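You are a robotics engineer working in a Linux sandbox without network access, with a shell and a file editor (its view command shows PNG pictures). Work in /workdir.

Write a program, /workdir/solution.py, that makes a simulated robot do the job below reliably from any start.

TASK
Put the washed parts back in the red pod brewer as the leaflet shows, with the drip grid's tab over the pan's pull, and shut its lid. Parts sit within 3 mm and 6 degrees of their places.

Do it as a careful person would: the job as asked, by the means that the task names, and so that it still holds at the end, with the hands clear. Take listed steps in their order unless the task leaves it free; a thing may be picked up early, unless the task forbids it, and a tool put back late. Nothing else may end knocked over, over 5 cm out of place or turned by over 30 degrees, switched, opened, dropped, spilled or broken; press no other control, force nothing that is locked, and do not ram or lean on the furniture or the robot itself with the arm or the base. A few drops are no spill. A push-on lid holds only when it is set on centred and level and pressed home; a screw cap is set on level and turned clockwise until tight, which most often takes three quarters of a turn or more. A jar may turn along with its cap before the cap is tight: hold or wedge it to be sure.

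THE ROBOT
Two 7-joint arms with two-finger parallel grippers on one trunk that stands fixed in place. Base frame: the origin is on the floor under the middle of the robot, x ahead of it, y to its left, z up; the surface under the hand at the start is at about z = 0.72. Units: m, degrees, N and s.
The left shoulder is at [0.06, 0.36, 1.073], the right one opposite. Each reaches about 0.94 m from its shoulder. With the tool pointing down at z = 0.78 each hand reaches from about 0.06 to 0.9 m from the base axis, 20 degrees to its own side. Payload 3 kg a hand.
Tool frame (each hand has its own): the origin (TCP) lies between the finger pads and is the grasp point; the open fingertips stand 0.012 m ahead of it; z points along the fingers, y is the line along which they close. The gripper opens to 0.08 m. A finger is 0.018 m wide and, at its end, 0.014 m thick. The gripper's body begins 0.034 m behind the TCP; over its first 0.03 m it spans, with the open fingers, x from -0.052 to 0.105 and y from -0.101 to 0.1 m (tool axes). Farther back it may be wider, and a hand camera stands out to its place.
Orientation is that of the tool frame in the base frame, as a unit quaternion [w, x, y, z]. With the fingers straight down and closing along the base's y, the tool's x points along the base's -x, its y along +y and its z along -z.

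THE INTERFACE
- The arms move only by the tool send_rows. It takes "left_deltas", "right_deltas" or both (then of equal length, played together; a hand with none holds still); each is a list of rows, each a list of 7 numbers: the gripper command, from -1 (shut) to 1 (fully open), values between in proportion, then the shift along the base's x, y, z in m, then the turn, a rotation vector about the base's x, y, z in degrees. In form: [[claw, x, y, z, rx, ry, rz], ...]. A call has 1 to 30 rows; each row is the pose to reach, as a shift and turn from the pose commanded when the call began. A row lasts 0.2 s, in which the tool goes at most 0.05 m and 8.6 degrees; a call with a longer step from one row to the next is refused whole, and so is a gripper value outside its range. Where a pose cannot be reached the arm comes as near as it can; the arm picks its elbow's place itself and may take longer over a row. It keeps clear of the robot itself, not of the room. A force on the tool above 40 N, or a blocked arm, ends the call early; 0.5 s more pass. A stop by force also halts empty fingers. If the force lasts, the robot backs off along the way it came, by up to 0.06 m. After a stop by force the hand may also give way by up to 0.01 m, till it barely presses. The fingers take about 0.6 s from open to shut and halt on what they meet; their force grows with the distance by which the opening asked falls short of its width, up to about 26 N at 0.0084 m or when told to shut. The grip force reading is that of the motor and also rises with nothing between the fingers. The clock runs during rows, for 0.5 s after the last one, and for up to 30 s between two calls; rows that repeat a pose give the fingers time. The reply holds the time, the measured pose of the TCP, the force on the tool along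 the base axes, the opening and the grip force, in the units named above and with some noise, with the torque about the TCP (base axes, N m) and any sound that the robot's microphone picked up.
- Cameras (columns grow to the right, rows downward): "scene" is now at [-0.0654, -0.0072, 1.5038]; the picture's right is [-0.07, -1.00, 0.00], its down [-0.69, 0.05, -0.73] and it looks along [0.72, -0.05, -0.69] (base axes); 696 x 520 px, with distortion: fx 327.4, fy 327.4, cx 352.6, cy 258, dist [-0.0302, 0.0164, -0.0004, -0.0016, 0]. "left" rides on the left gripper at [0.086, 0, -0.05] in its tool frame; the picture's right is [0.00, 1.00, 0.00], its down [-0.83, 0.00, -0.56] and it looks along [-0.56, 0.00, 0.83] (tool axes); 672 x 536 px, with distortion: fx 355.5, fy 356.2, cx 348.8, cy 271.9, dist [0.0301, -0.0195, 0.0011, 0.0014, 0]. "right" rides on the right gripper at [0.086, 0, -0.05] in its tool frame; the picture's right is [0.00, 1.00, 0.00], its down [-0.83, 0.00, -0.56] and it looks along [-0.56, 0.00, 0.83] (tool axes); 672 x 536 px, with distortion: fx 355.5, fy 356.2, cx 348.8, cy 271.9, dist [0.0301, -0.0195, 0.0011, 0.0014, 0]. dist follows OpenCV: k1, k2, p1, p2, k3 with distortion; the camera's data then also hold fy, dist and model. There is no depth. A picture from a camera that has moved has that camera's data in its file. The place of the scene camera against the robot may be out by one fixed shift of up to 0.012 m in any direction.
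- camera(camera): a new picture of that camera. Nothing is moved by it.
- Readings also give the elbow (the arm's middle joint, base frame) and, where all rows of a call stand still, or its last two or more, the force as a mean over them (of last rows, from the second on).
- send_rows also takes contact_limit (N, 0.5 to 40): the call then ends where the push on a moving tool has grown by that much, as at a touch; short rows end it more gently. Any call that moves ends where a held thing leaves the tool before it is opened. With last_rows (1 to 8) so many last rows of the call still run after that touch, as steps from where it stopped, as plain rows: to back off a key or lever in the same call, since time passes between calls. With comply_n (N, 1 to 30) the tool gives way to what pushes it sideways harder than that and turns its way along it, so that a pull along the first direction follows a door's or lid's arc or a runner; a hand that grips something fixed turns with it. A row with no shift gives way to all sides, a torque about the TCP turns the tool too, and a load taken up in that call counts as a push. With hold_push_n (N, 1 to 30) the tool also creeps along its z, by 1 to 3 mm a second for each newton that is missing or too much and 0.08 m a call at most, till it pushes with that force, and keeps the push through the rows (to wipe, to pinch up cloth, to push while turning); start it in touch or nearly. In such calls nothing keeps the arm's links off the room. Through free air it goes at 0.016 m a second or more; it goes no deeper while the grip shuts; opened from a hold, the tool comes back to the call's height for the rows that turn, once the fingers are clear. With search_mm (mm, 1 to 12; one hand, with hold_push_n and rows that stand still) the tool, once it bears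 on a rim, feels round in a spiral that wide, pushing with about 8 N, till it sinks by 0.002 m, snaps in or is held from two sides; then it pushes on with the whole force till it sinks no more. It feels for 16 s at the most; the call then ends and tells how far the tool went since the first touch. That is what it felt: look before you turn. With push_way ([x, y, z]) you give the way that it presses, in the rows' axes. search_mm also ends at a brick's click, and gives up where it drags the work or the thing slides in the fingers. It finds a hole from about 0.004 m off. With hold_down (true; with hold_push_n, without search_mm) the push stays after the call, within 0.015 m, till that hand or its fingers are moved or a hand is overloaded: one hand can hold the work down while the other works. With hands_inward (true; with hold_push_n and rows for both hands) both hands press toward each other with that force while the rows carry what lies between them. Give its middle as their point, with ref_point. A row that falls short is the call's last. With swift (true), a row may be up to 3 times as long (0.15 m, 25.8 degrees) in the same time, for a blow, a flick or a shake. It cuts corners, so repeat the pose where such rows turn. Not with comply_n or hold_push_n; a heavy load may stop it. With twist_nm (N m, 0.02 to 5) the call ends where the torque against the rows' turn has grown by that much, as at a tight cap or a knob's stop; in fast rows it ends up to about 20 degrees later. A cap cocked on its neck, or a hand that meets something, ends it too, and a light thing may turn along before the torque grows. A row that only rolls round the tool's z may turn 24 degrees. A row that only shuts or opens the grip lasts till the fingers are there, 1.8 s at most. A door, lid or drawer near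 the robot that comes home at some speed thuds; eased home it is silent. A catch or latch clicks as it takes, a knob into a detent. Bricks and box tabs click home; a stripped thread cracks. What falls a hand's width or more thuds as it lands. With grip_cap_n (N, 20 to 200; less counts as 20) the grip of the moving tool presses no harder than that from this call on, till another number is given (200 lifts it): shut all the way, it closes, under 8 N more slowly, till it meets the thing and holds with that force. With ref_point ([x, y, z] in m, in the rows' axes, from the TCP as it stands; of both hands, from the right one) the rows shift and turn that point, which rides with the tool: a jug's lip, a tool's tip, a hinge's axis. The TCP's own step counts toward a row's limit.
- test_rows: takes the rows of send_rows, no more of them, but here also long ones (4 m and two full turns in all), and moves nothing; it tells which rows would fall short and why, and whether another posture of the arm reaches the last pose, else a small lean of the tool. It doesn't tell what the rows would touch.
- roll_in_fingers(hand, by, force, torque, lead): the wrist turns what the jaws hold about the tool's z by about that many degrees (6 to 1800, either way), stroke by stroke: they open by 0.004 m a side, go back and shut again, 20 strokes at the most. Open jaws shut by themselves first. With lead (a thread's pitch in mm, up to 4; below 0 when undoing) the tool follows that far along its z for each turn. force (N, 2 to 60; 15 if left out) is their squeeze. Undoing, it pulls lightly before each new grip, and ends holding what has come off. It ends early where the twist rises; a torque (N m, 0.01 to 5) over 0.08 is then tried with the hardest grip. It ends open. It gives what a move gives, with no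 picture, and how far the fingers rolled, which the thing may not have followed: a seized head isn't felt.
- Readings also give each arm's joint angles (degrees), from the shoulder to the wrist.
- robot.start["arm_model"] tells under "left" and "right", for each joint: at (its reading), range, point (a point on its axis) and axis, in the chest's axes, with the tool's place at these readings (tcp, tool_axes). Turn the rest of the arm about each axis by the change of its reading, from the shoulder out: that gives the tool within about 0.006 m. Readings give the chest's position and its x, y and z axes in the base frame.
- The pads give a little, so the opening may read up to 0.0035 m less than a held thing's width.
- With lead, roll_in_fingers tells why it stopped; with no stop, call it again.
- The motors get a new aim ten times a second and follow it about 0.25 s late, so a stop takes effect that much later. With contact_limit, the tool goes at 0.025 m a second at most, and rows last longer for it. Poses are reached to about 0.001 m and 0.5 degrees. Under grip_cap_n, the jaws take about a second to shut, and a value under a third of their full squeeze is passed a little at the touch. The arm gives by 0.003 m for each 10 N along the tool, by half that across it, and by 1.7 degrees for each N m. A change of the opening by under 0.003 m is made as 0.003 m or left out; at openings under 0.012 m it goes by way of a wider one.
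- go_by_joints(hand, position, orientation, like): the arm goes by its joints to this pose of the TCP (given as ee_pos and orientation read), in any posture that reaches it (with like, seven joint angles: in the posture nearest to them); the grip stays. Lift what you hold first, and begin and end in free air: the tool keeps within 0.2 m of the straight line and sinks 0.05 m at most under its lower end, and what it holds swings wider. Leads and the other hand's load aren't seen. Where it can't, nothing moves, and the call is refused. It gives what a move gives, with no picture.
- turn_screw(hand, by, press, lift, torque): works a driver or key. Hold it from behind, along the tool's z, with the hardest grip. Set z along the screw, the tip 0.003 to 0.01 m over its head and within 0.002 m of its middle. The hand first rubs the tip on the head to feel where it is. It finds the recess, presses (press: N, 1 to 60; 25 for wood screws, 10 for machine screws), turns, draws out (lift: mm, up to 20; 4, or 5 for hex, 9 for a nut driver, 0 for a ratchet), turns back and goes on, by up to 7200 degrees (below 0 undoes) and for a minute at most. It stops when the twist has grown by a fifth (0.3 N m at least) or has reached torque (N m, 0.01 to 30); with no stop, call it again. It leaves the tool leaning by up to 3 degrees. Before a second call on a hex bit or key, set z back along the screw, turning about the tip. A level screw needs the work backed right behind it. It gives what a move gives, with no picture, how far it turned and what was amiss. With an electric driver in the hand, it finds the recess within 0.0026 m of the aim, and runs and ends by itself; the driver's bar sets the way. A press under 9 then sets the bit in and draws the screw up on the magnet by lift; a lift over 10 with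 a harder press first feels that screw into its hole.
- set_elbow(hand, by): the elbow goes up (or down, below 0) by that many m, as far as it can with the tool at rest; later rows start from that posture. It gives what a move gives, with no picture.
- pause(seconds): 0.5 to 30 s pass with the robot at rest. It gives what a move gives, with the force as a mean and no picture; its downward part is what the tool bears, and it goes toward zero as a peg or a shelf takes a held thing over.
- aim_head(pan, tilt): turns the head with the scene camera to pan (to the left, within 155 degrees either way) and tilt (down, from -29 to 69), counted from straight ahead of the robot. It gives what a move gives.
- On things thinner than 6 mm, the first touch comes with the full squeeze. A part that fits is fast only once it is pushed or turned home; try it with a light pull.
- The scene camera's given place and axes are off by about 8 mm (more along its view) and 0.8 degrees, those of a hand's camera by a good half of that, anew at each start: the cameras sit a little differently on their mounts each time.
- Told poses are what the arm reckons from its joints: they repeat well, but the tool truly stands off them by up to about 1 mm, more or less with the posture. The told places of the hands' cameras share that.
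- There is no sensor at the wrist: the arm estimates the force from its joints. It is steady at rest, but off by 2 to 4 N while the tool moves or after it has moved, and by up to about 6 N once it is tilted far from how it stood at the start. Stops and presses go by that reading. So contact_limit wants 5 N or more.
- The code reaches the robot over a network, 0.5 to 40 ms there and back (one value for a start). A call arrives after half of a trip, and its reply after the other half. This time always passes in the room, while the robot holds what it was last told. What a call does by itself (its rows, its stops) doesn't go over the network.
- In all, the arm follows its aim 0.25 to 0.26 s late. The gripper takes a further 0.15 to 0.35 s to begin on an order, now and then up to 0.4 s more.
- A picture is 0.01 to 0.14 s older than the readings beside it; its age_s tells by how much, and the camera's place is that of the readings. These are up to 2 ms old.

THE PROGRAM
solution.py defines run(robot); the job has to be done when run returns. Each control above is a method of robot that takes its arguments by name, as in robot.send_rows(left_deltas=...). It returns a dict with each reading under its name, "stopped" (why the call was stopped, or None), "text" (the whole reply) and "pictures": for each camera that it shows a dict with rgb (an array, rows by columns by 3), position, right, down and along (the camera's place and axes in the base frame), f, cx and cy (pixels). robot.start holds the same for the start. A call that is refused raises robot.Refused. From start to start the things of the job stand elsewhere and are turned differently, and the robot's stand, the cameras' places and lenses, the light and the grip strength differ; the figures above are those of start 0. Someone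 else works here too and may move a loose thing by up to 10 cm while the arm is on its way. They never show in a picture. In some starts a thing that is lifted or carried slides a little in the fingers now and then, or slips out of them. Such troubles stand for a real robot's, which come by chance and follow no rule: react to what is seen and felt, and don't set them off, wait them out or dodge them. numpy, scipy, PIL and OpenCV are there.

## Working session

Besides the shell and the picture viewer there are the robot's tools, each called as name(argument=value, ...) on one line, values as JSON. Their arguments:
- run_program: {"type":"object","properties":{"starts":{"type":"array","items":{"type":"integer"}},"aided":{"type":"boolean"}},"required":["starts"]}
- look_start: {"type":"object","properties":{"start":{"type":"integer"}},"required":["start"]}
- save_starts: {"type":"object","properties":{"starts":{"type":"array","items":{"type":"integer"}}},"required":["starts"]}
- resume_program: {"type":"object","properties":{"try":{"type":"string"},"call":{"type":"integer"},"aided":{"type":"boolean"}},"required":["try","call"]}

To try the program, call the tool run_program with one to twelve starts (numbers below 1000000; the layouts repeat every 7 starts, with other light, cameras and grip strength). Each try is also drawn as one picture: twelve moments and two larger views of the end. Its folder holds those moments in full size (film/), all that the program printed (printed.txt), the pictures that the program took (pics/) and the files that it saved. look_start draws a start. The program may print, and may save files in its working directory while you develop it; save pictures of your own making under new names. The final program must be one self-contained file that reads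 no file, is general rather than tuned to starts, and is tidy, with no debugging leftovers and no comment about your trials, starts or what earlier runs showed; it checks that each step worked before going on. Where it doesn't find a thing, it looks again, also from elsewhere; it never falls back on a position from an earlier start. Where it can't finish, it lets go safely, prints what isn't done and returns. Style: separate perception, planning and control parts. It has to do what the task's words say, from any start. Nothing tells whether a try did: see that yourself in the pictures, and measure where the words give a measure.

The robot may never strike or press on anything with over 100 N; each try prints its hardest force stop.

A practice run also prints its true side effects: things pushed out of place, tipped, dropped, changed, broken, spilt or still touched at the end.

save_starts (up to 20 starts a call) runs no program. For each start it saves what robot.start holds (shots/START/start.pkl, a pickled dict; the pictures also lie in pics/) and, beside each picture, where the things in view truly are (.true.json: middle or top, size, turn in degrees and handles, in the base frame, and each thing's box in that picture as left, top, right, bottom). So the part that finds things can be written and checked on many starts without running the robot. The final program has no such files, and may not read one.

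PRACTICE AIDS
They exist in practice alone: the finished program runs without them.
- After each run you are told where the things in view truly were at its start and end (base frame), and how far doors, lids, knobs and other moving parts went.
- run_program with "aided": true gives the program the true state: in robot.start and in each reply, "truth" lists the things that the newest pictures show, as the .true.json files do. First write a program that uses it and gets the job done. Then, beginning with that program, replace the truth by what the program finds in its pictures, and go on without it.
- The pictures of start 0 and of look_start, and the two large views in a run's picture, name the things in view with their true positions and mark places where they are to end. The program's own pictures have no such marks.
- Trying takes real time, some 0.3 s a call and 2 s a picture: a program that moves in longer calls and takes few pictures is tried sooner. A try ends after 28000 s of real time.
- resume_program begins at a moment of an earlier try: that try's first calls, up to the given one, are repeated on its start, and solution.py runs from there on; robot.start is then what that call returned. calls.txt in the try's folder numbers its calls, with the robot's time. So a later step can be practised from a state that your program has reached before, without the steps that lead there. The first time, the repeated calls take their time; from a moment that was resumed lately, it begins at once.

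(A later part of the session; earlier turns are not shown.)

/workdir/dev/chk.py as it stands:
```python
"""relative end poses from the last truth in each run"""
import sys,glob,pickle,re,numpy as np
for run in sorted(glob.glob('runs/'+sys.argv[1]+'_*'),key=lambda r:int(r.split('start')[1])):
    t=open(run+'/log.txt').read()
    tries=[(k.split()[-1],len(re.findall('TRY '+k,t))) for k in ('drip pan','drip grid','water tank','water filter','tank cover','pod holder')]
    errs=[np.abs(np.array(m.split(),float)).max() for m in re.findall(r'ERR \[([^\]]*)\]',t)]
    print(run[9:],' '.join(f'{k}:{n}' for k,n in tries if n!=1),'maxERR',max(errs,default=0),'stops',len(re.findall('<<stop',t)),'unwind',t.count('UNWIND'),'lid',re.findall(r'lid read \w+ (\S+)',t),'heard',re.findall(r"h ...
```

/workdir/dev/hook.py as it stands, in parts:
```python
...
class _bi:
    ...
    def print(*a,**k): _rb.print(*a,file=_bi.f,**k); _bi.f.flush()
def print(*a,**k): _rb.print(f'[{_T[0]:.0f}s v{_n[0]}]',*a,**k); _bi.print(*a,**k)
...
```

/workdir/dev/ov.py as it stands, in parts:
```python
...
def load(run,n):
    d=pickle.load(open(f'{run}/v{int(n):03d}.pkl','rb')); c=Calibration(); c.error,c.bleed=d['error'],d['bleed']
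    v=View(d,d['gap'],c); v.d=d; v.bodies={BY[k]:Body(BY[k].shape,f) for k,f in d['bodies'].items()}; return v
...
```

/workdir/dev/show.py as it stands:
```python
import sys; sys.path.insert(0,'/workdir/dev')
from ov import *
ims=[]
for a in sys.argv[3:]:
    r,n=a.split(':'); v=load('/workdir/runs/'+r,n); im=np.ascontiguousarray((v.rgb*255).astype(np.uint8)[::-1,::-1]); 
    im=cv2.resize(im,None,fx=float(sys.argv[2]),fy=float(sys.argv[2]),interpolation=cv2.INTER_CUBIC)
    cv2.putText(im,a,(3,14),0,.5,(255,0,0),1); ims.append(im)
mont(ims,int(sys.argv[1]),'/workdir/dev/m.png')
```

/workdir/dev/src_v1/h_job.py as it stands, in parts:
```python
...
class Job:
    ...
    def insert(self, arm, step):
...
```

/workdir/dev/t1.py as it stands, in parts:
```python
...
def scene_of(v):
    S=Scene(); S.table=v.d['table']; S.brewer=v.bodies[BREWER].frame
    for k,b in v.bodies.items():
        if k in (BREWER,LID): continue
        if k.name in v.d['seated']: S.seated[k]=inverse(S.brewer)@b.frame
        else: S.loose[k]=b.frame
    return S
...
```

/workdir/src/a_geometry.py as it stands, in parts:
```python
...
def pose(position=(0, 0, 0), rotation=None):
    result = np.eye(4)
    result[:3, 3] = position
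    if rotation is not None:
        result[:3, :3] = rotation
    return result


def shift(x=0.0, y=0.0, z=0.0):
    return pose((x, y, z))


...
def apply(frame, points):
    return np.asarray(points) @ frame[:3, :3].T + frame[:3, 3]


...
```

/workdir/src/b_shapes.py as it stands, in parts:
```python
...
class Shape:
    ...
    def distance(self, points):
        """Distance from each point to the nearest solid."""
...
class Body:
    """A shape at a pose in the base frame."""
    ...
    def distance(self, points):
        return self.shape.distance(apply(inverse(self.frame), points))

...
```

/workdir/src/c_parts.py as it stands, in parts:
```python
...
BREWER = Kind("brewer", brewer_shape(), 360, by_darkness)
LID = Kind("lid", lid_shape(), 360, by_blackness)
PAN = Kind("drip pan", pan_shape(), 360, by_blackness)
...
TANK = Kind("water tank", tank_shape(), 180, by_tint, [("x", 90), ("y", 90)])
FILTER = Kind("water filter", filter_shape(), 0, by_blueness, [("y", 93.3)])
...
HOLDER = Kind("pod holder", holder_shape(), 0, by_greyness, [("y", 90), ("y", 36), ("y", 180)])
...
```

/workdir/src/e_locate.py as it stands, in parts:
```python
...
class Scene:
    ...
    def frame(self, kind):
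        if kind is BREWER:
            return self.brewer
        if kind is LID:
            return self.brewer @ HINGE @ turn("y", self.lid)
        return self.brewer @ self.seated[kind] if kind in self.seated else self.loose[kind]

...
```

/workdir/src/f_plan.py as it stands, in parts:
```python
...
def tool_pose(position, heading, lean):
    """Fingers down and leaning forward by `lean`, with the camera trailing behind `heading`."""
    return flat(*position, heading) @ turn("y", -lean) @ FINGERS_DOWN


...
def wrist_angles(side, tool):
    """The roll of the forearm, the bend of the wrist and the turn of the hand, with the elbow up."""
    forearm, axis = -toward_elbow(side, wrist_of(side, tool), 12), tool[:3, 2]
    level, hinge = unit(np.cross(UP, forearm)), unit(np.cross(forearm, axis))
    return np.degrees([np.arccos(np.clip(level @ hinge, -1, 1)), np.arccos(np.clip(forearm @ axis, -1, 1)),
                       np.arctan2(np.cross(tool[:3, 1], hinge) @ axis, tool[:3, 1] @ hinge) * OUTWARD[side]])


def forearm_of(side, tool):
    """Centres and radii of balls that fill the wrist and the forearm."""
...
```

```bash
cd /workdir && python3 dev/chk.py 023; awk '/PLAN water tank/{f=1} f' runs/023_start32/log.txt | head -34 | cut -c1-260; grep -E "v3[2-9] right" runs/023_start32/joints.txt | cut -c1-170
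```

```text
start8  maxERR 1.7 stops 0 unwind 0 lid ['105.5', '4.1', '4.1', '0.1'] heard []
start30  maxERR 2.6 stops 0 unwind 0 lid ['105.0', '0.1'] heard []
start31  maxERR 1.8 stops 0 unwind 0 lid ['105.2', '-0.0'] heard []
start32 tank:2 maxERR 37.9 stops 1 unwind 1 lid ['105.0', '0.1'] heard []
start33  maxERR 1.8 stops 0 unwind 2 lid ['105.3', '0.5'] heard ["heard: thud'"]
start34  maxERR 1.8 stops 1 unwind 1 lid ['105.1', '0.2'] heard []
start35 grid:2 maxERR 3.2 stops 1 unwind 1 lid ['105.3', '0.2'] heard []
start36  maxERR 1.9 stops 0 unwind 0 lid ['105.1', '0.2'] heard []
start37  maxERR 1.8 stops 0 unwind 0 lid ['105.4', '0.6'] heard []
start38  maxERR 2.3 stops 3 unwind 0 lid ['105.4', '0.0'] heard []
start39 holder:0 maxERR 1.5 stops 4 unwind 1 lid [] heard ["heard: thud'"]
start40 pan:0 grid:0 tank:0 filter:0 cover:0 holder:0 maxERR 0 stops 0 unwind 2 lid [] heard []
PLAN water tank at (0.8298,-0.4338,0.7200) yaw 8.3 tilt 0: ('water tank', 'right', 'w 0.003 heading 98 lean 15 stop', None) 1.6s
UNWIND left
[v31 t=179] find water tank 0.85 (0.8335,-0.4362,0.7199) yaw 10.4 tilt 0 1.0s
find water tank 0.00 (0.6890,-0.5673,0.7468) yaw 171.0 tilt 90 0.9s
find water tank 0.00 (0.7806,-0.5007,0.7719) yaw 171.0 tilt 90 0.8s
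follow water tank True 0.85 [ 3.3 -2.9 -0.1  2.1]
[v32 t=184] follow water tank True 0.95 [ 0.   0.1 -0.1  0.2]
  feel False [1.3 0.  1. ] short [ 0.1 -0.1  0.3]
  gap 0.0031 23.9
TRY water tank
[v33 t=196] (brewer 0.36 [0. 0. 0.]) held 0.07 hold [ 1.  -0.  -0.3 -0.1  0.2  0. ] at [-0.3 -1.6 29.4 -0.  -0.  -0.3] ERR [-3.8 13.8 13.8] tilt 0.0/3
<<short right 8 mm 0.4 deg goal (0.7155,-0.0955,0.8962) yaw -78.4 tilt 165 heading 102 stretch 0.611 [8.4, 38.1, 13.2, 90.5, 8.7, 50.2, -88.5] >>
<<short right 8 mm 0.5 deg goal (0.7155,-0.0955,0.8962) yaw -78.4 tilt 165 heading 102 stretch 0.611 [8.2, 38.3, 13.4, 90.4, 8.9, 50.1, -88.9] >>
<<short right 5 mm 0.5 deg goal (0.7155,-0.0955,0.8962) yaw -78.4 tilt 165 heading 102 stretch 0.611 [8.2, 38.9, 13.4, 89.9, 8.8, 50.4, -89.0] >>
Setback: the right arm fell short.
[v34 t=204] track True 0.78 (0.7080,-0.0042,0.7202) yaw 12.0 tilt 0
<<short right 21 mm 1.1 deg goal (0.5106,-0.2023,0.8992) yaw -79.1 tilt 165 heading 101 stretch 0.385 [-3.6, 8.1, 19.7, 142.0, 24.6, 31.8, -105.5] >>
[v35 t=213] (brewer 0.00 [0. 0. 0.]) held 0.00 hold [ 1.  -0.  -0.3 -0.1  0.2  0. ] at [-118.8 -278.1    8.4    0.4   -0.3  -11.7] ERR [ -0.1 -37.6  17.2] tilt 0.4/15
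<<short right 9 mm 0.7 deg goal (0.6576,-0.3831,0.8780) yaw -90.0 tilt 165 heading 90 stretch 0.514 [-11.9, 24.0, 6.9, 115.4, 18.1, 43.0, -109.0] >>
<<short right 6 mm 0.5 deg goal (0.6576,-0.3831,0.8780) yaw -90.0 tilt 165 heading 90 stretch 0.514 [-11.8, 24.4, 6.9, 115.2, 17.9, 43.0, -108.7] >>
<<short right 5 mm 0.3 deg goal (0.6576,-0.3831,0.8780) yaw -90.0 tilt 165 heading 90 stretch 0.514 [-12.1, 24.6, 7.2, 114.9, 18.2, 43.5, -109.2] >>
Setback: the right arm fell short.
[v36 t=218] track True 0.83 (0.7082,-0.0043,0.7203) yaw 12.0 tilt 0
[v37 t=220] (brewer 0.00 [0. 0. 0.]) held 0.01 hold [ 1.  -0.  -0.3 -0.1  0.2  0. ] at [-119.6 -278.2    4.2    0.1    0.1  -12.1] ERR [ -2.  -37.4  12.2] tilt 0.0/16
<<stop 221.7 stopped in row 3 (right hand): the force on the tool passed its limit at 43 N (the readings are from after the at [0.66, -0.384, 0.883] >>
Setback: the right arm stopped: stopped in row 3 (right hand): the force on the tool passed its limit at 43 N (the readings are from after the stop); the commanded pose is now the measured one.
[v38 t=224] track True 0.83 (0.7080,-0.0043,0.7203) yaw 12.0 tilt 0
[v39 t=225] (brewer 0.00 [0. 0. 0.]) held 0.03 hold [ 1.  -0.  -0.3 -0.1  0.2  0. ] at [-120.7 -277.7    5.6    0.2    0.3  -12.2] ERR [ -1.3 -37.2  13.7] tilt 0.0/16
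<<short right 5 mm 0.6 deg goal (0.6576,-0.3832,0.8780) yaw -90.0 tilt 165 heading 90 stretch 0.514 [-12.5, 24.5, 7.5, 115.0, 18.5, 43.7, -109.6] >>
<<short right 5 mm 0.4 deg goal (0.6576,-0.3832,0.8780) yaw -90.0 tilt 165 heading 90 stretch 0.514 [-12.3, 24.4, 7.4, 115.2, 18.3, 43.2, -109.3] >>
<<short right 5 mm 0.7 deg goal (0.6576,-0.3832,0.8780) yaw -90.0 tilt 165 heading 90 stretch 0.514 [-12.4, 24.3, 7.5, 115.5, 18.5, 42.7, -109.4] >>
Setback: the right arm fell short.
[v40 t=230] track True 0.84 (0.7081,-0.0042,0.7203) yaw 12.0 tilt 0
[v41 t=232] (brewer 0.00 [0. 0. 0.]) held 0.00 hold [ 1.  -0.  -0.3 -0.1  0.2  0. ] at [-120.9 -280.3    3.7   -0.4    0.4  -12.4] ERR [ -1.7 -37.9  12. ] tilt 0.6/16
185 v32 right [ 0.79 -0.45  0.89] h 101 lean 14 [-15.1, 47.9, 7.1, 72.6, 8.9, 65.4, -115.1] [0.342, -0.4249, 1.224] [ 0.7  0.5 -0.2]
188 v32 right [ 0.78 -0.45  0.87] h 100 lean 15 [-15.0, 49.4, 7.5, 74.0, 9.4, 62.4, -115.0] [0.346, -0.425, 1.2158] [1.3 0.  1. ]
189 v32 right [ 0.78 -0.44  0.87] h 100 lean 15 [-14.9, 49.4, 7.5, 74.1, 9.4, 62.3, -115.0] [0.3461, -0.4249, 1.2169] [ 1.1 -0.3  1.2]
191 v32 right [ 0.78 -0.44  0.89] h 100 lean 15 [-15.1, 47.7, 7.6, 74.0, 9.3, 64.2, -114.5] [0.3421, -0.4249, 1.2251] [ 1.2  0.8 -1.9]
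193 v32 right [ 0.78 -0.33  0.89] h 100 lean 15 [-8.2, 43.7, 10.0, 81.6, 9.1, 58.3, -106.1] [0.3359, -0.3849, 1.2449] [ 1.2  0.1 -0.5]
196 v32 right [ 0.72 -0.1   0.91] h 102 lean 15 [8.1, 37.8, 13.3, 90.4, 9.1, 50.9, -88.8] [0.3118, -0.3049, 1.2732] [ 1.7  0.9 -1.6]
198 v33 right [ 0.72 -0.09  0.9 ] h 102 lean 15 [8.4, 38.1, 13.2, 90.5, 8.7, 50.2, -88.5] [0.313, -0.303, 1.2721] [-5.4  0.4 11.3]
200 v33 right [ 0.72 -0.09  0.9 ] h 102 lean 15 [8.2, 38.3, 13.4, 90.4, 8.9, 50.1, -88.9] [0.313, -0.3039, 1.2709] [-9.3  1.6 25.4]
201 v33 right [ 0.72 -0.09  0.9 ] h 102 lean 15 [8.2, 38.9, 13.4, 89.9, 8.8, 50.4, -89.0] [0.3151, -0.3041, 1.269] [-6.7  4.3 31.5]
208 v34 right [ 0.51 -0.21  0.88] h 100 lean 15 [-3.6, 8.1, 19.7, 142.0, 24.6, 31.8, -105.5] [0.1831, -0.3401, 1.3751] [ 2.  -0.2 -0.6]
210 v34 right [ 0.51 -0.2   0.9 ] h 101 lean 15 [-3.4, 5.2, 19.9, 141.8, 24.3, 34.2, -104.6] [0.1669, -0.3379, 1.381] [ 0.  -0.1 -1.7]
213 v34 right [ 0.66 -0.38  0.89] h 90 lean 16 [-12.2, 23.8, 7.2, 115.3, 18.5, 43.9, -109.7] [0.2602, -0.3931, 1.329] [0.1 0.7 3.2]
215 v35 right [ 0.66 -0.39  0.89] h 90 lean 15 [-11.9, 24.0, 6.9, 115.4, 18.1, 43.0, -109.0] [0.261, -0.392, 1.3291] [-5.1 -2.5 19.5]
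216 v35 right [ 0.66 -0.39  0.88] h 90 lean 15 [-11.8, 24.4, 6.9, 115.2, 17.9, 43.0, -108.7] [0.2631, -0.3919, 1.327] [-4.9 -5.3 28.5]
217 v35 right [ 0.66 -0.38  0.88] h 90 lean 15 [-12.1, 24.6, 7.2, 114.9, 18.2, 43.5, -109.2] [0.264, -0.3931, 1.3262] [-2.5 -5.2 36.9]
220 v36 right [ 0.66 -0.38  0.88] h 90 lean 15 [-11.9, 24.5, 7.0, 115.0, 18.0, 43.7, -108.7] [0.2628, -0.392, 1.3272] [ 2.3 -5.2 31.6]
222 v37 right [ 0.66 -0.38  0.88] h 90 lean 15 [-11.9, 24.6, 7.1, 114.6, 17.8, 43.8, -108.5] [0.264, -0.3929, 1.326] [0.4 0.2 4.8]
225 v38 right [ 0.66 -0.38  0.89] h 90 lean 15 [-12.0, 24.0, 7.2, 115.3, 18.0, 43.8, -108.5] [0.2611, -0.3919, 1.328] [ 0.9  0.2 -0.4]
227 v39 right [ 0.66 -0.38  0.88] h 90 lean 16 [-12.5, 24.5, 7.5, 115.0, 18.5, 43.7, -109.6] [0.2631, -0.394, 1.3271] [-3.1 -1.   9.6]
228 v39 right [ 0.66 -0.38  0.88] h 90 lean 16 [-12.3, 24.4, 7.4, 115.2, 18.3, 43.2, -109.3] [0.263, -0.3928, 1.3268] [-2.8 -1.5 18.4]
229 v39 right [ 0.66 -0.38  0.88] h 90 lean 16 [-12.4, 24.3, 7.5, 115.5, 18.5, 42.7, -109.4] [0.2621, -0.394, 1.327] [-1.4 -3.3 26.8]
```

```bash
cd /workdir && awk '/PLAN tank cover/{f=1} f' runs/023_start38/log.txt | head -26 | cut -c1-200;  grep -E "v4[3-6] right" runs/023_start38/joints.txt | cut -c1-170; echo; awk '/PLAN pod holder/{f=1} f' runs/023_start39/log.txt | grep -vE "find pod holder 0.[0-4]|inplace" | head -30 | cut -c1-200
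```

```text
PLAN tank cover at (0.8405,-0.2975,0.7201) yaw -84.7 tilt 0: ('tank cover', 'right', 'w 0.047 heading 5 lean 30 stop', None) 0.4s
[v43 t=268] follow tank cover True 0.99 [ 1.6 -0.2 -0.7 -0.2]
[v44 t=270] follow tank cover True 0.99 [-0.   0.3  0.5 -0.2]
<<stop 272.7 stopped in row 4 (right hand): the arm was blocked (forearm on something outside); the commanded pose is now t at [0.832, -0.301, 0.767] >>
  feel True [-0.4 -0.7  0.6] short [-8.7 -2.4 18.3]
Setback: the fingers met something at the tank cover.

PLAN tank cover at (0.8407,-0.2990,0.7199) yaw -85.1 tilt 0: ('tank cover', 'right', 'w 0.047 heading 5 lean 30 stop', None) 0.3s
[v45 t=278] follow tank cover True 0.99 [-0.2 -0.3 -0.3  0.3]
[v46 t=280] follow tank cover True 0.99 [ 0.3  0.2  0.5 -0.2]
<<stop 282.7 stopped in row 4 (right hand): the arm was blocked (forearm on something outside); the commanded pose is now t at [0.831, -0.301, 0.768] >>
  feel True [1.9 0.2 0.5] short [-9.1 -2.1 19.6]
Setback: the fingers met something at the tank cover.

PLAN tank cover at (0.8407,-0.2991,0.7201) yaw -85.0 tilt 0: ('tank cover', 'right', 'w 0.047 heading 5 lean 30 stop', None) 0.3s
[v47 t=288] follow tank cover True 0.99 [-0.3 -0.2 -0.6  0.2]
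[v48 t=290] follow tank cover True 0.99 [ 0.3  0.1  0.5 -0.1]
<<stop 293.0 stopped in row 5 (right hand): the arm was blocked; the commanded pose is now the measured one at [0.834, -0.302, 0.768] >>
  feel True [ 0.6 -0.4 -0.8] short [-5.8 -2.6 19.2]
Setback: the fingers met something at the tank cover.

PLAN tank cover at (0.8406,-0.2990,0.7200) yaw -84.9 tilt 0: ('tank cover', 'right', 'w 0.047 heading 5 lean 30 stop', None) 0.3s
[v49 t=298] follow tank cover True 0.99 [-0.3 -0.1 -0.5 -0. ]
[v50 t=300] follow tank cover True 0.99 [0.3 0.1 0.5 0.1]
  feel False [ 1.5 -0.7 -0.8] short [-0.1  0.6  0.1]
  gap 0.0492 43.7
270 v43 right [ 0.81 -0.3   0.8 ] h 5 lean 30 [11.0, 51.3, -4.6, 95.1, 24.1, 3.8, -19.8] [0.354, -0.3099, 1.2059] [ 0.1 -1.7 -1.1]
271 v44 right [ 0.82 -0.3   0.77] h 5 lean 30 [10.8, 56.1, -4.7, 89.9, 23.6, 4.4, -19.1] [0.3639, -0.3093, 1.1809] [ 1.4 -0.5 -0.5]
273 v44 right [ 0.83 -0.3   0.77] h 5 lean 30 [10.6, 57.8, -4.8, 87.6, 23.4, 5.0, -18.9] [0.3669, -0.31, 1.172] [-0.4 -0.7  0.6]
274 v44 right [ 0.81 -0.3   0.8 ] h 5 lean 30 [11.0, 51.3, -4.7, 95.0, 23.6, 4.0, -19.4] [0.3539, -0.3101, 1.207] [-1.7 -0.1 -0.8]
276 v44 right [ 0.81 -0.3   0.91] h 5 lean 30 [14.9, 37.9, -10.1, 100.2, 21.3, 12.7, -15.6] [0.3129, -0.308, 1.273] [0.4 0.  0.2]
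278 v44 right [ 0.81 -0.3   0.91] h 5 lean 30 [14.9, 37.9, -10.1, 100.2, 21.3, 12.7, -15.6] [0.3129, -0.308, 1.272] [ 0.4 -0.2  0. ]
280 v45 right [ 0.81 -0.3   0.8 ] h 5 lean 30 [10.6, 51.4, -4.5, 94.9, 22.3, 4.2, -18.1] [0.3542, -0.311, 1.2061] [2.1 0.9 0. ]
282 v46 right [ 0.82 -0.3   0.77] h 5 lean 30 [10.3, 56.0, -4.3, 90.1, 21.9, 4.1, -17.6] [0.3641, -0.311, 1.1821] [ 1.3 -0.4  0.5]
283 v46 right [ 0.83 -0.3   0.77] h 5 lean 30 [10.2, 57.5, -4.5, 88.0, 21.7, 4.7, -17.4] [0.367, -0.3111, 1.1729] [1.9 0.2 0.5]
284 v46 right [ 0.81 -0.3   0.8 ] h 5 lean 30 [10.5, 51.2, -4.3, 95.3, 22.0, 3.6, -17.8] [0.354, -0.3119, 1.207] [ 1.6 -0.3 -0.1]
287 v46 right [ 0.81 -0.3   0.91] h 5 lean 30 [14.3, 37.9, -9.8, 99.8, 19.3, 13.4, -14.5] [0.3141, -0.3101, 1.272] [ 1.1 -0.4 -0.2]
288 v46 right [ 0.81 -0.3   0.91] h 5 lean 30 [14.3, 37.9, -9.7, 99.8, 19.3, 13.4, -14.5] [0.3141, -0.3101, 1.272] [ 1.1 -0.7 -0.2]

PLAN pod holder at (0.7336,0.1219,0.7198) yaw -0.5 tilt 0: ('pod holder', 'left', 'w 0.051 heading -45 lean 15 stop', None) 0.4s
[v64 t=437] follow pod holder True 1.00 [-0.8 -0.4 -0.5 -1. ]
[v65 t=439] follow pod holder True 1.00 [-0.5 -0.1 -0.  -0.4]
  feel False [1.3 1.2 0.7] short [0.4 0.2 0.1]
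  gap 0.0496 43.1
<<stop 449.6 stopped in row 6 (left hand): the held thing left the tool; the commanded pose is now the measured one at [0.732, 0.123, 0.881] >>
Setback: the pod holder slipped out of the fingers.
<< 455.0 ['heard: thud'] >>
[v66 t=455] track True 0.82 (0.7081,-0.0015,0.7198) yaw 11.6 tilt 0
find pod holder 0.53 (0.9751,0.0724,0.7311) yaw 19.0 tilt 36 4.7s
find pod holder 0.54 (0.9642,0.1216,0.7311) yaw 9.4 tilt 36 5.1s
find pod holder 0.58 (0.7057,-0.1010,0.7454) yaw 13.6 tilt 90 6.3s

PLAN pod holder at (0.7057,-0.1010,0.7454) yaw 13.6 tilt 90: None 2.7s
Setback: no hand can get at the pod holder.
find pod holder 0.51 (0.9472,0.2295,0.7311) yaw 13.7 tilt 36 4.5s
find pod holder 0.53 (0.9466,0.2343,0.7311) yaw 17.0 tilt 36 4.1s
find pod holder 0.57 (0.9516,0.1966,0.7311) yaw 11.4 tilt 36 4.6s
find pod holder 0.57 (0.7059,-0.1011,0.7454) yaw 15.0 tilt 90 6.1s

PLAN pod holder at (0.7059,-0.1011,0.7454) yaw 15.0 tilt 90: None 2.6s
Setback: no hand can get at the pod holder.
find pod holder 0.53 (0.9656,0.1255,0.7311) yaw 17.6 tilt 36 4.6s
find pod holder 0.54 (0.9644,0.1338,0.7311) yaw 18.2 tilt 36 4.3s
find pod holder 0.53 (0.9441,0.2408,0.7311) yaw 6.5 tilt 36 4.8s
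find pod holder 0.56 (0.7060,-0.1011,0.7454) yaw 14.0 tilt 90 5.9s

PLAN pod holder at (0.7060,-0.1011,0.7454) yaw 14.0 tilt 90: None 2.2s
Setback: no hand can get at the pod holder.
find pod holder 0.50 (0.9724,0.0879,0.7311) yaw 19.1 tilt 36 4.6s
```

```bash
cd /workdir && cat > dev/fk.py <<'E'
import sys; sys.path.insert(0,'/workdir/dev')
from t1 import *
AM=pickle.load(open('/workdir/shots/0/start.pkl','rb'))['arm_model']
def fk(side,q):
    m=AM[side]; T=shift(0,0,1.073); out=[]
    for j,a in zip(m['joints'] if 'joints' in m else m,q):
        p,ax=np.array(j['point']),np.array(j['axis'])
        out.append((apply(T,p),T[:3,:3]@ax))
        T=T@pose(p)@pose(rotation=Rotation.from_rotvec(np.radians(a-j['at'])*ax).as_matrix())@pose(-p)
    return out,T@pose(m['tcp'],np.array(m['tool_axes']).T)
if __name__=='__main__':
    print(AM['right'].keys())
    np.set_printoptions(precision=3)
    J,tool=fk('right',[10.6, 57.8, -4.8, 87.6, 23.4, 5.0, -18.9])
    for p,a in J: print(p,a)
    print(tool); t=tool_pose((.832,-.301,.767),5,30); print(forearm_of('right',t),wrist_angles('right',t))
    S=scene_of(load('/workdir/runs/023_start38',44))
    c,r=forearm_of('right',t)
    for k in (BREWER,LID,TANK,FILTER,PAN,HOLDER): print(k.name,Body(k.shape,S.frame(k)).distance(c)-r)
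E
python3 dev/fk.py; ls runs/023_start38/film | head -20; python3 dev/show.py 2 0.9 023_start32:33 023_start32:35
```

```text
dict_keys(['at', 'range', 'point', 'axis', 'slides', 'tcp', 'tool_axes'])
00_0s.png
01_23s.png
02_76s.png
03_94s.png
04_119s.png
05_140s.png
06_175s.png
07_209s.png
08_261s.png
09_308s.png
10_385s.png
11_436s.pngTraceback (most recent call last):
  File "/workdir/dev/fk.py", line 14, in <module>
    J,tool=fk('right',[10.6, 57.8, -4.8, 87.6, 23.4, 5.0, -18.9])
           ~~^^^^^^^^^^^^^^^^^^^^^^^^^^^^^^^^^^^^^^^^^^^^^^^^^^^^
  File "/workdir/dev/fk.py", line 7, in fk
    p,ax=np.array(j['point']),np.array(j['axis'])
                  ~^^^^^^^^^
TypeError: string indices must be integers, not 'str'
```

View /workdir/dev/m.png

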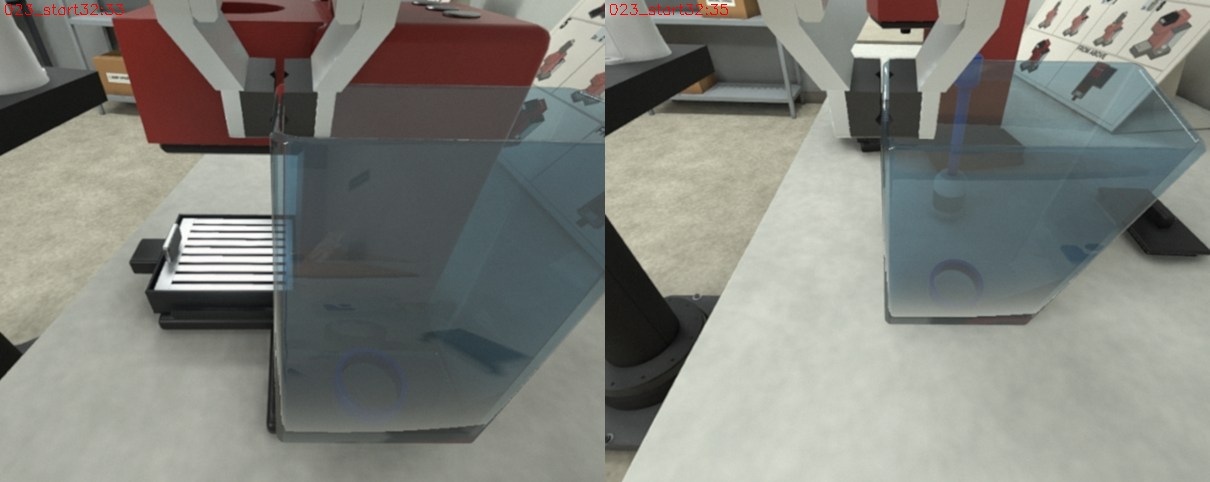

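```bash
cd /workdir; wc -l src/*.py; ls dev; cat dev/build.sh; cat dev/hook.py
```

```text
  108 src/a_geometry.py
  141 src/b_shapes.py
  128 src/c_parts.py
  168 src/d_vision.py
  362 src/e_locate.py
  446 src/f_plan.py
  104 src/g_control.py
  365 src/h_job.py
 1822 total
build.sh
chk.py
core.py
dims.pkl
dims.py
e1.py
e2.py
e3.py
e4.py
ed.py
fittank.py
fk.py
hand.py
hook.py
last.sh
leaf0.png
leaf1.png
leaf2.png
leaf3.png
leaf4.png
lib0.py
m.png
m1.png
m2.png
mkresume.py
mont.py
o1.txt
o2.txt
ortho.py
ov.py
params.py
show.py
src_v1
src_v2
t1.py
t10.py
t11.py
t12.py
t2.py
t3.py
t4.py
t5.py
t6.py
t7.py
t8.py
t9.py
t_detect.py
tab.py
x.py
x1.py
cd /workdir; cat src/[a-y]_*.py > solution.py; [ "$1" = final ] || cat dev/hook.py $1 >> solution.py; python3 -m py_compile solution.py; rm -rf __pycache__
# ---- development only ----
import pickle as _pk, builtins as _rb, time as _tm
class _bi:
    f=open('log.txt','a',buffering=1)
    def print(*a,**k): _rb.print(*a,file=_bi.f,**k); _bi.f.flush()
def print(*a,**k): _rb.print(f'[{_T[0]:.0f}s v{_n[0]}]',*a,**k); _bi.print(*a,**k)
np.set_printoptions(suppress=True, linewidth=200, precision=2)
F=np.array([1e3]*3+[57.296]*3)
_n=[0]; _look=Arm.look; _JOB=[None]; _init=Job.__init__; _T=[0]
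_TR={}; _LAST=[None]
def _newinit(self,robot):
    cam=robot.camera
    def camera(**k):
        r=cam(**k); _TR.clear(); _TR.update({t['name']:t for t in r.get('truth',[])}); return r
    robot.camera=camera
    _init(self,robot); _JOB[0]=self
def TRUTH(kind,frame):
    t=[t for n,t in _TR.items() if n.endswith(kind.name)]
    if not t: return ''
    c=apply(frame,kind.middle)
    return f"ERR {np.round((c-t[0]['centre'])*1e3,1)} tilt {tilt_of(frame):.1f}/{t[0].get('tilt')}"

Job.__init__=_newinit
def _newlook(self):
    v=_look(self); _n[0]+=1; J=_JOB[0]; S=J.scene
    B={k.name:S.frame(k) for k in ([BREWER,LID,*S.seated,*S.loose] if S.brewer is not None else [])}
    for a in J.arms.values():
        if a.load: B[a.load.kind.name]=a.tool@a.load.hold
    _pk.dump(dict(rgb=np.round(v.rgb*255).astype(np.uint8),position=v.told[:3,3],right=v.told[:3,0],down=v.told[:3,1],along=v.told[:3,2],f=v.focal[0],fy=v.focal[1],cx=v.centre[0],cy=v.centre[1],dist=v.lens,gap=self.gap,side=self.side,error=self.calibration.error,bleed=self.calibration.bleed,table=S.table,bodies=B,seated=[k.name for k in S.seated],load=self.load and self.load.kind.name,truth=dict(_TR),hand=(J.other(self).gap,J.other(self).tool)),open(f'v{_n[0]:03d}.pkl','wb'))
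    _bi.print(f'[v{_n[0]} t={_T[0]:.0f}]',end=' '); return v
Arm.look=_newlook
_rd=Arm._read
def _newread(self,reply):
    _T[0]=reply["time_s"]; _LAST[0]=reply
    if reply.get('stopped') and 'as much as was asked' not in str(reply['stopped']) : _bi.print('<<stop',_T[0],reply['stopped'][:110],'at',np.round(reply[self.side+'_ee_pos'],3).tolist(),'>>')
    snd=[l for l in reply.get('text','').split('\n') if 'sound' in l or 'heard' in l]
    if snd: _bi.print('<<',_T[0],snd,'>>')
    return _rd(self,reply)
Arm._read=_newread
def _wrap(name,show):
    f=globals()[name]
    def g(*a,**k):
        t=_tm.process_time(); r=f(*a,**k); show(r,_tm.process_time()-t,*a,**k); return r
    globals()[name]=g
def _fr(f): return None if f is None else f'({f[0,3]:.4f},{f[1,3]:.4f},{f[2,3]:.4f}) yaw {yaw_of(f):.1f} tilt {tilt_of(f):.0f}'
_wrap('find_on_table',lambda r,t,v,k,*a,**kw:_bi.print(f'find {k.name} {r[0]:.2f} {_fr(r[1])} {t:.1f}s'))
_wrap('plan_transfer',lambda r,t,step,scene:_bi.print(f'\nPLAN {step.kind.name} at {_fr(scene.loose[step.kind])}:',r and (r.kind.name,r.side,f'w {r.grip.width} heading {heading_of(r.side,r.tool):.0f} lean {180-tilt_of(r.tool):.0f} stop',_fr(r.stop)),f'{t:.1f}s'))
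_follow=Scene.follow
def _newfollow(self,view,kind):
    b=self.loose[kind]; r=_follow(self,view,kind)
    _bi.print('follow',kind.name,r,f'{support([view],Body(kind.shape,self.loose[kind]),self.bodies(kind)):.2f}',np.round(to_twist(inverse(b)@self.loose[kind])*F,1)[[0,1,2,5]]); return r
Scene.follow=_newfollow
_snd=Arm._send
def _newsend(self,poses,**k):
    r=_snd(self,poses,**k); d,a=gap_between(self.tool,poses[-1])
    open('joints.txt','a').write(f"{_T[0]:.0f} v{_n[0]} {self.side} {np.round(self.tool[:3,3],3)} h {heading_of(self.side,self.tool):.0f} lean {180-tilt_of(self.tool):.0f} {_LAST[0][self.side+'_joint angles']} {_LAST[0][self.side+'_elbow']} {self.force}\n")
    if not r and not k and (d>.003 or a>1.5): _bi.print(f'<<short {self.side} {d*1e3:.0f} mm {a:.1f} deg goal',_fr(poses[-1]),f'heading {heading_of(self.side,poses[-1]):.0f} stretch {np.linalg.norm(wrist_of(self.side,poses[-1])-SHOULDERS[self.side]):.3f}',_LAST[0].get(self.side+'_joint angles'),'>>')
    return r
Arm._send=_newsend

def _method(cls,name,show):
    f=getattr(cls,name)
    def g(self,*a,**k):
        r=f(self,*a,**k); show(r,self,*a,**k); return r
    setattr(cls,name,g)
def _tw(a,b): return np.round(to_twist(inverse(a)@b)*F,1)
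_fitted=fitted; _Q=[]
def fitted(*a,**k):
    r=_fitted(*a,**k); _Q.append((a[1],r)); del _Q[:-60]; return r
_method(Scene,'calibrate',lambda r,S,views,c:_bi.print('calib',r,[round(support([v],Body(BREWER.shape,S.brewer),S.bodies(BREWER)),2) for v in views],np.round(to_twist(c.error)*F,2),round(c.bleed,2)))
_method(Scene,'brewer_in',lambda r,S,*a:_bi.print(f'(brewer {_Q[-1][1][0]:.2f} {_tw(S.brewer,r)[:3]})',end=' '))
_method(Scene,'track_brewer',lambda r,S,*a:_bi.print(f'track {r} {_Q[-1][1][0]:.2f}',_fr(S.brewer)))
_method(Scene,'read_lid',lambda r,S,*a:_bi.print(f'lid read {r} {S.lid:.1f}'))
_method(Load,'measure',lambda r,L,v,tool,sc:_bi.print(f'held {support([v],Body(L.kind.shape,tool@L.hold),sc):.2f} hold',np.round(to_twist(L.hold@L.grip.tool)*F,1),'at',_tw(_JOB[0].scene.place(STEP_OF[L.kind]),tool@L.hold) if STEP_OF[L.kind].parent in (BREWER,*_JOB[0].scene.seated) else '',TRUTH(L.kind,tool@L.hold)))
_method(Arm,'follow',lambda r,A,poses,limit:_bi.print('  feel',r,A.force,'short',np.round((A.tool-poses[-1])[:3,3]*1e3,1)))
_method(Arm,'press',lambda r,A,d,f:_bi.print('  press',f,A.force,'z %.4f'%A.tool[2,3]))
_method(Arm,'grasp',lambda r,A,w:_bi.print('  gap',A.gap,_LAST[0][A.side+'_gripper_force']))
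_method(Arm,'unwind',lambda r,A,t:_bi.print('UNWIND',A.side))
def _placed(r,J,arm,step):
    for k,(q,f) in _Q[-2:]: _bi.print('placed',k.name,round(q,2),_tw(J.scene.place(step),f),TRUTH(k,f))
_method(Job,'confirm',_placed)
_lu=Job.line_up
def _newlu(self,arm,step,off): _bi.print('TRY',step.kind.name); return _lu(self,arm,step,off)
Job.line_up=_newlu
_method(Scene,'spot_in_place',lambda r,S,v,st:_bi.print('inplace',st.kind.name,r,[round(q,2) for k,(q,f) in _Q[-4:] if k is st.kind]))
```

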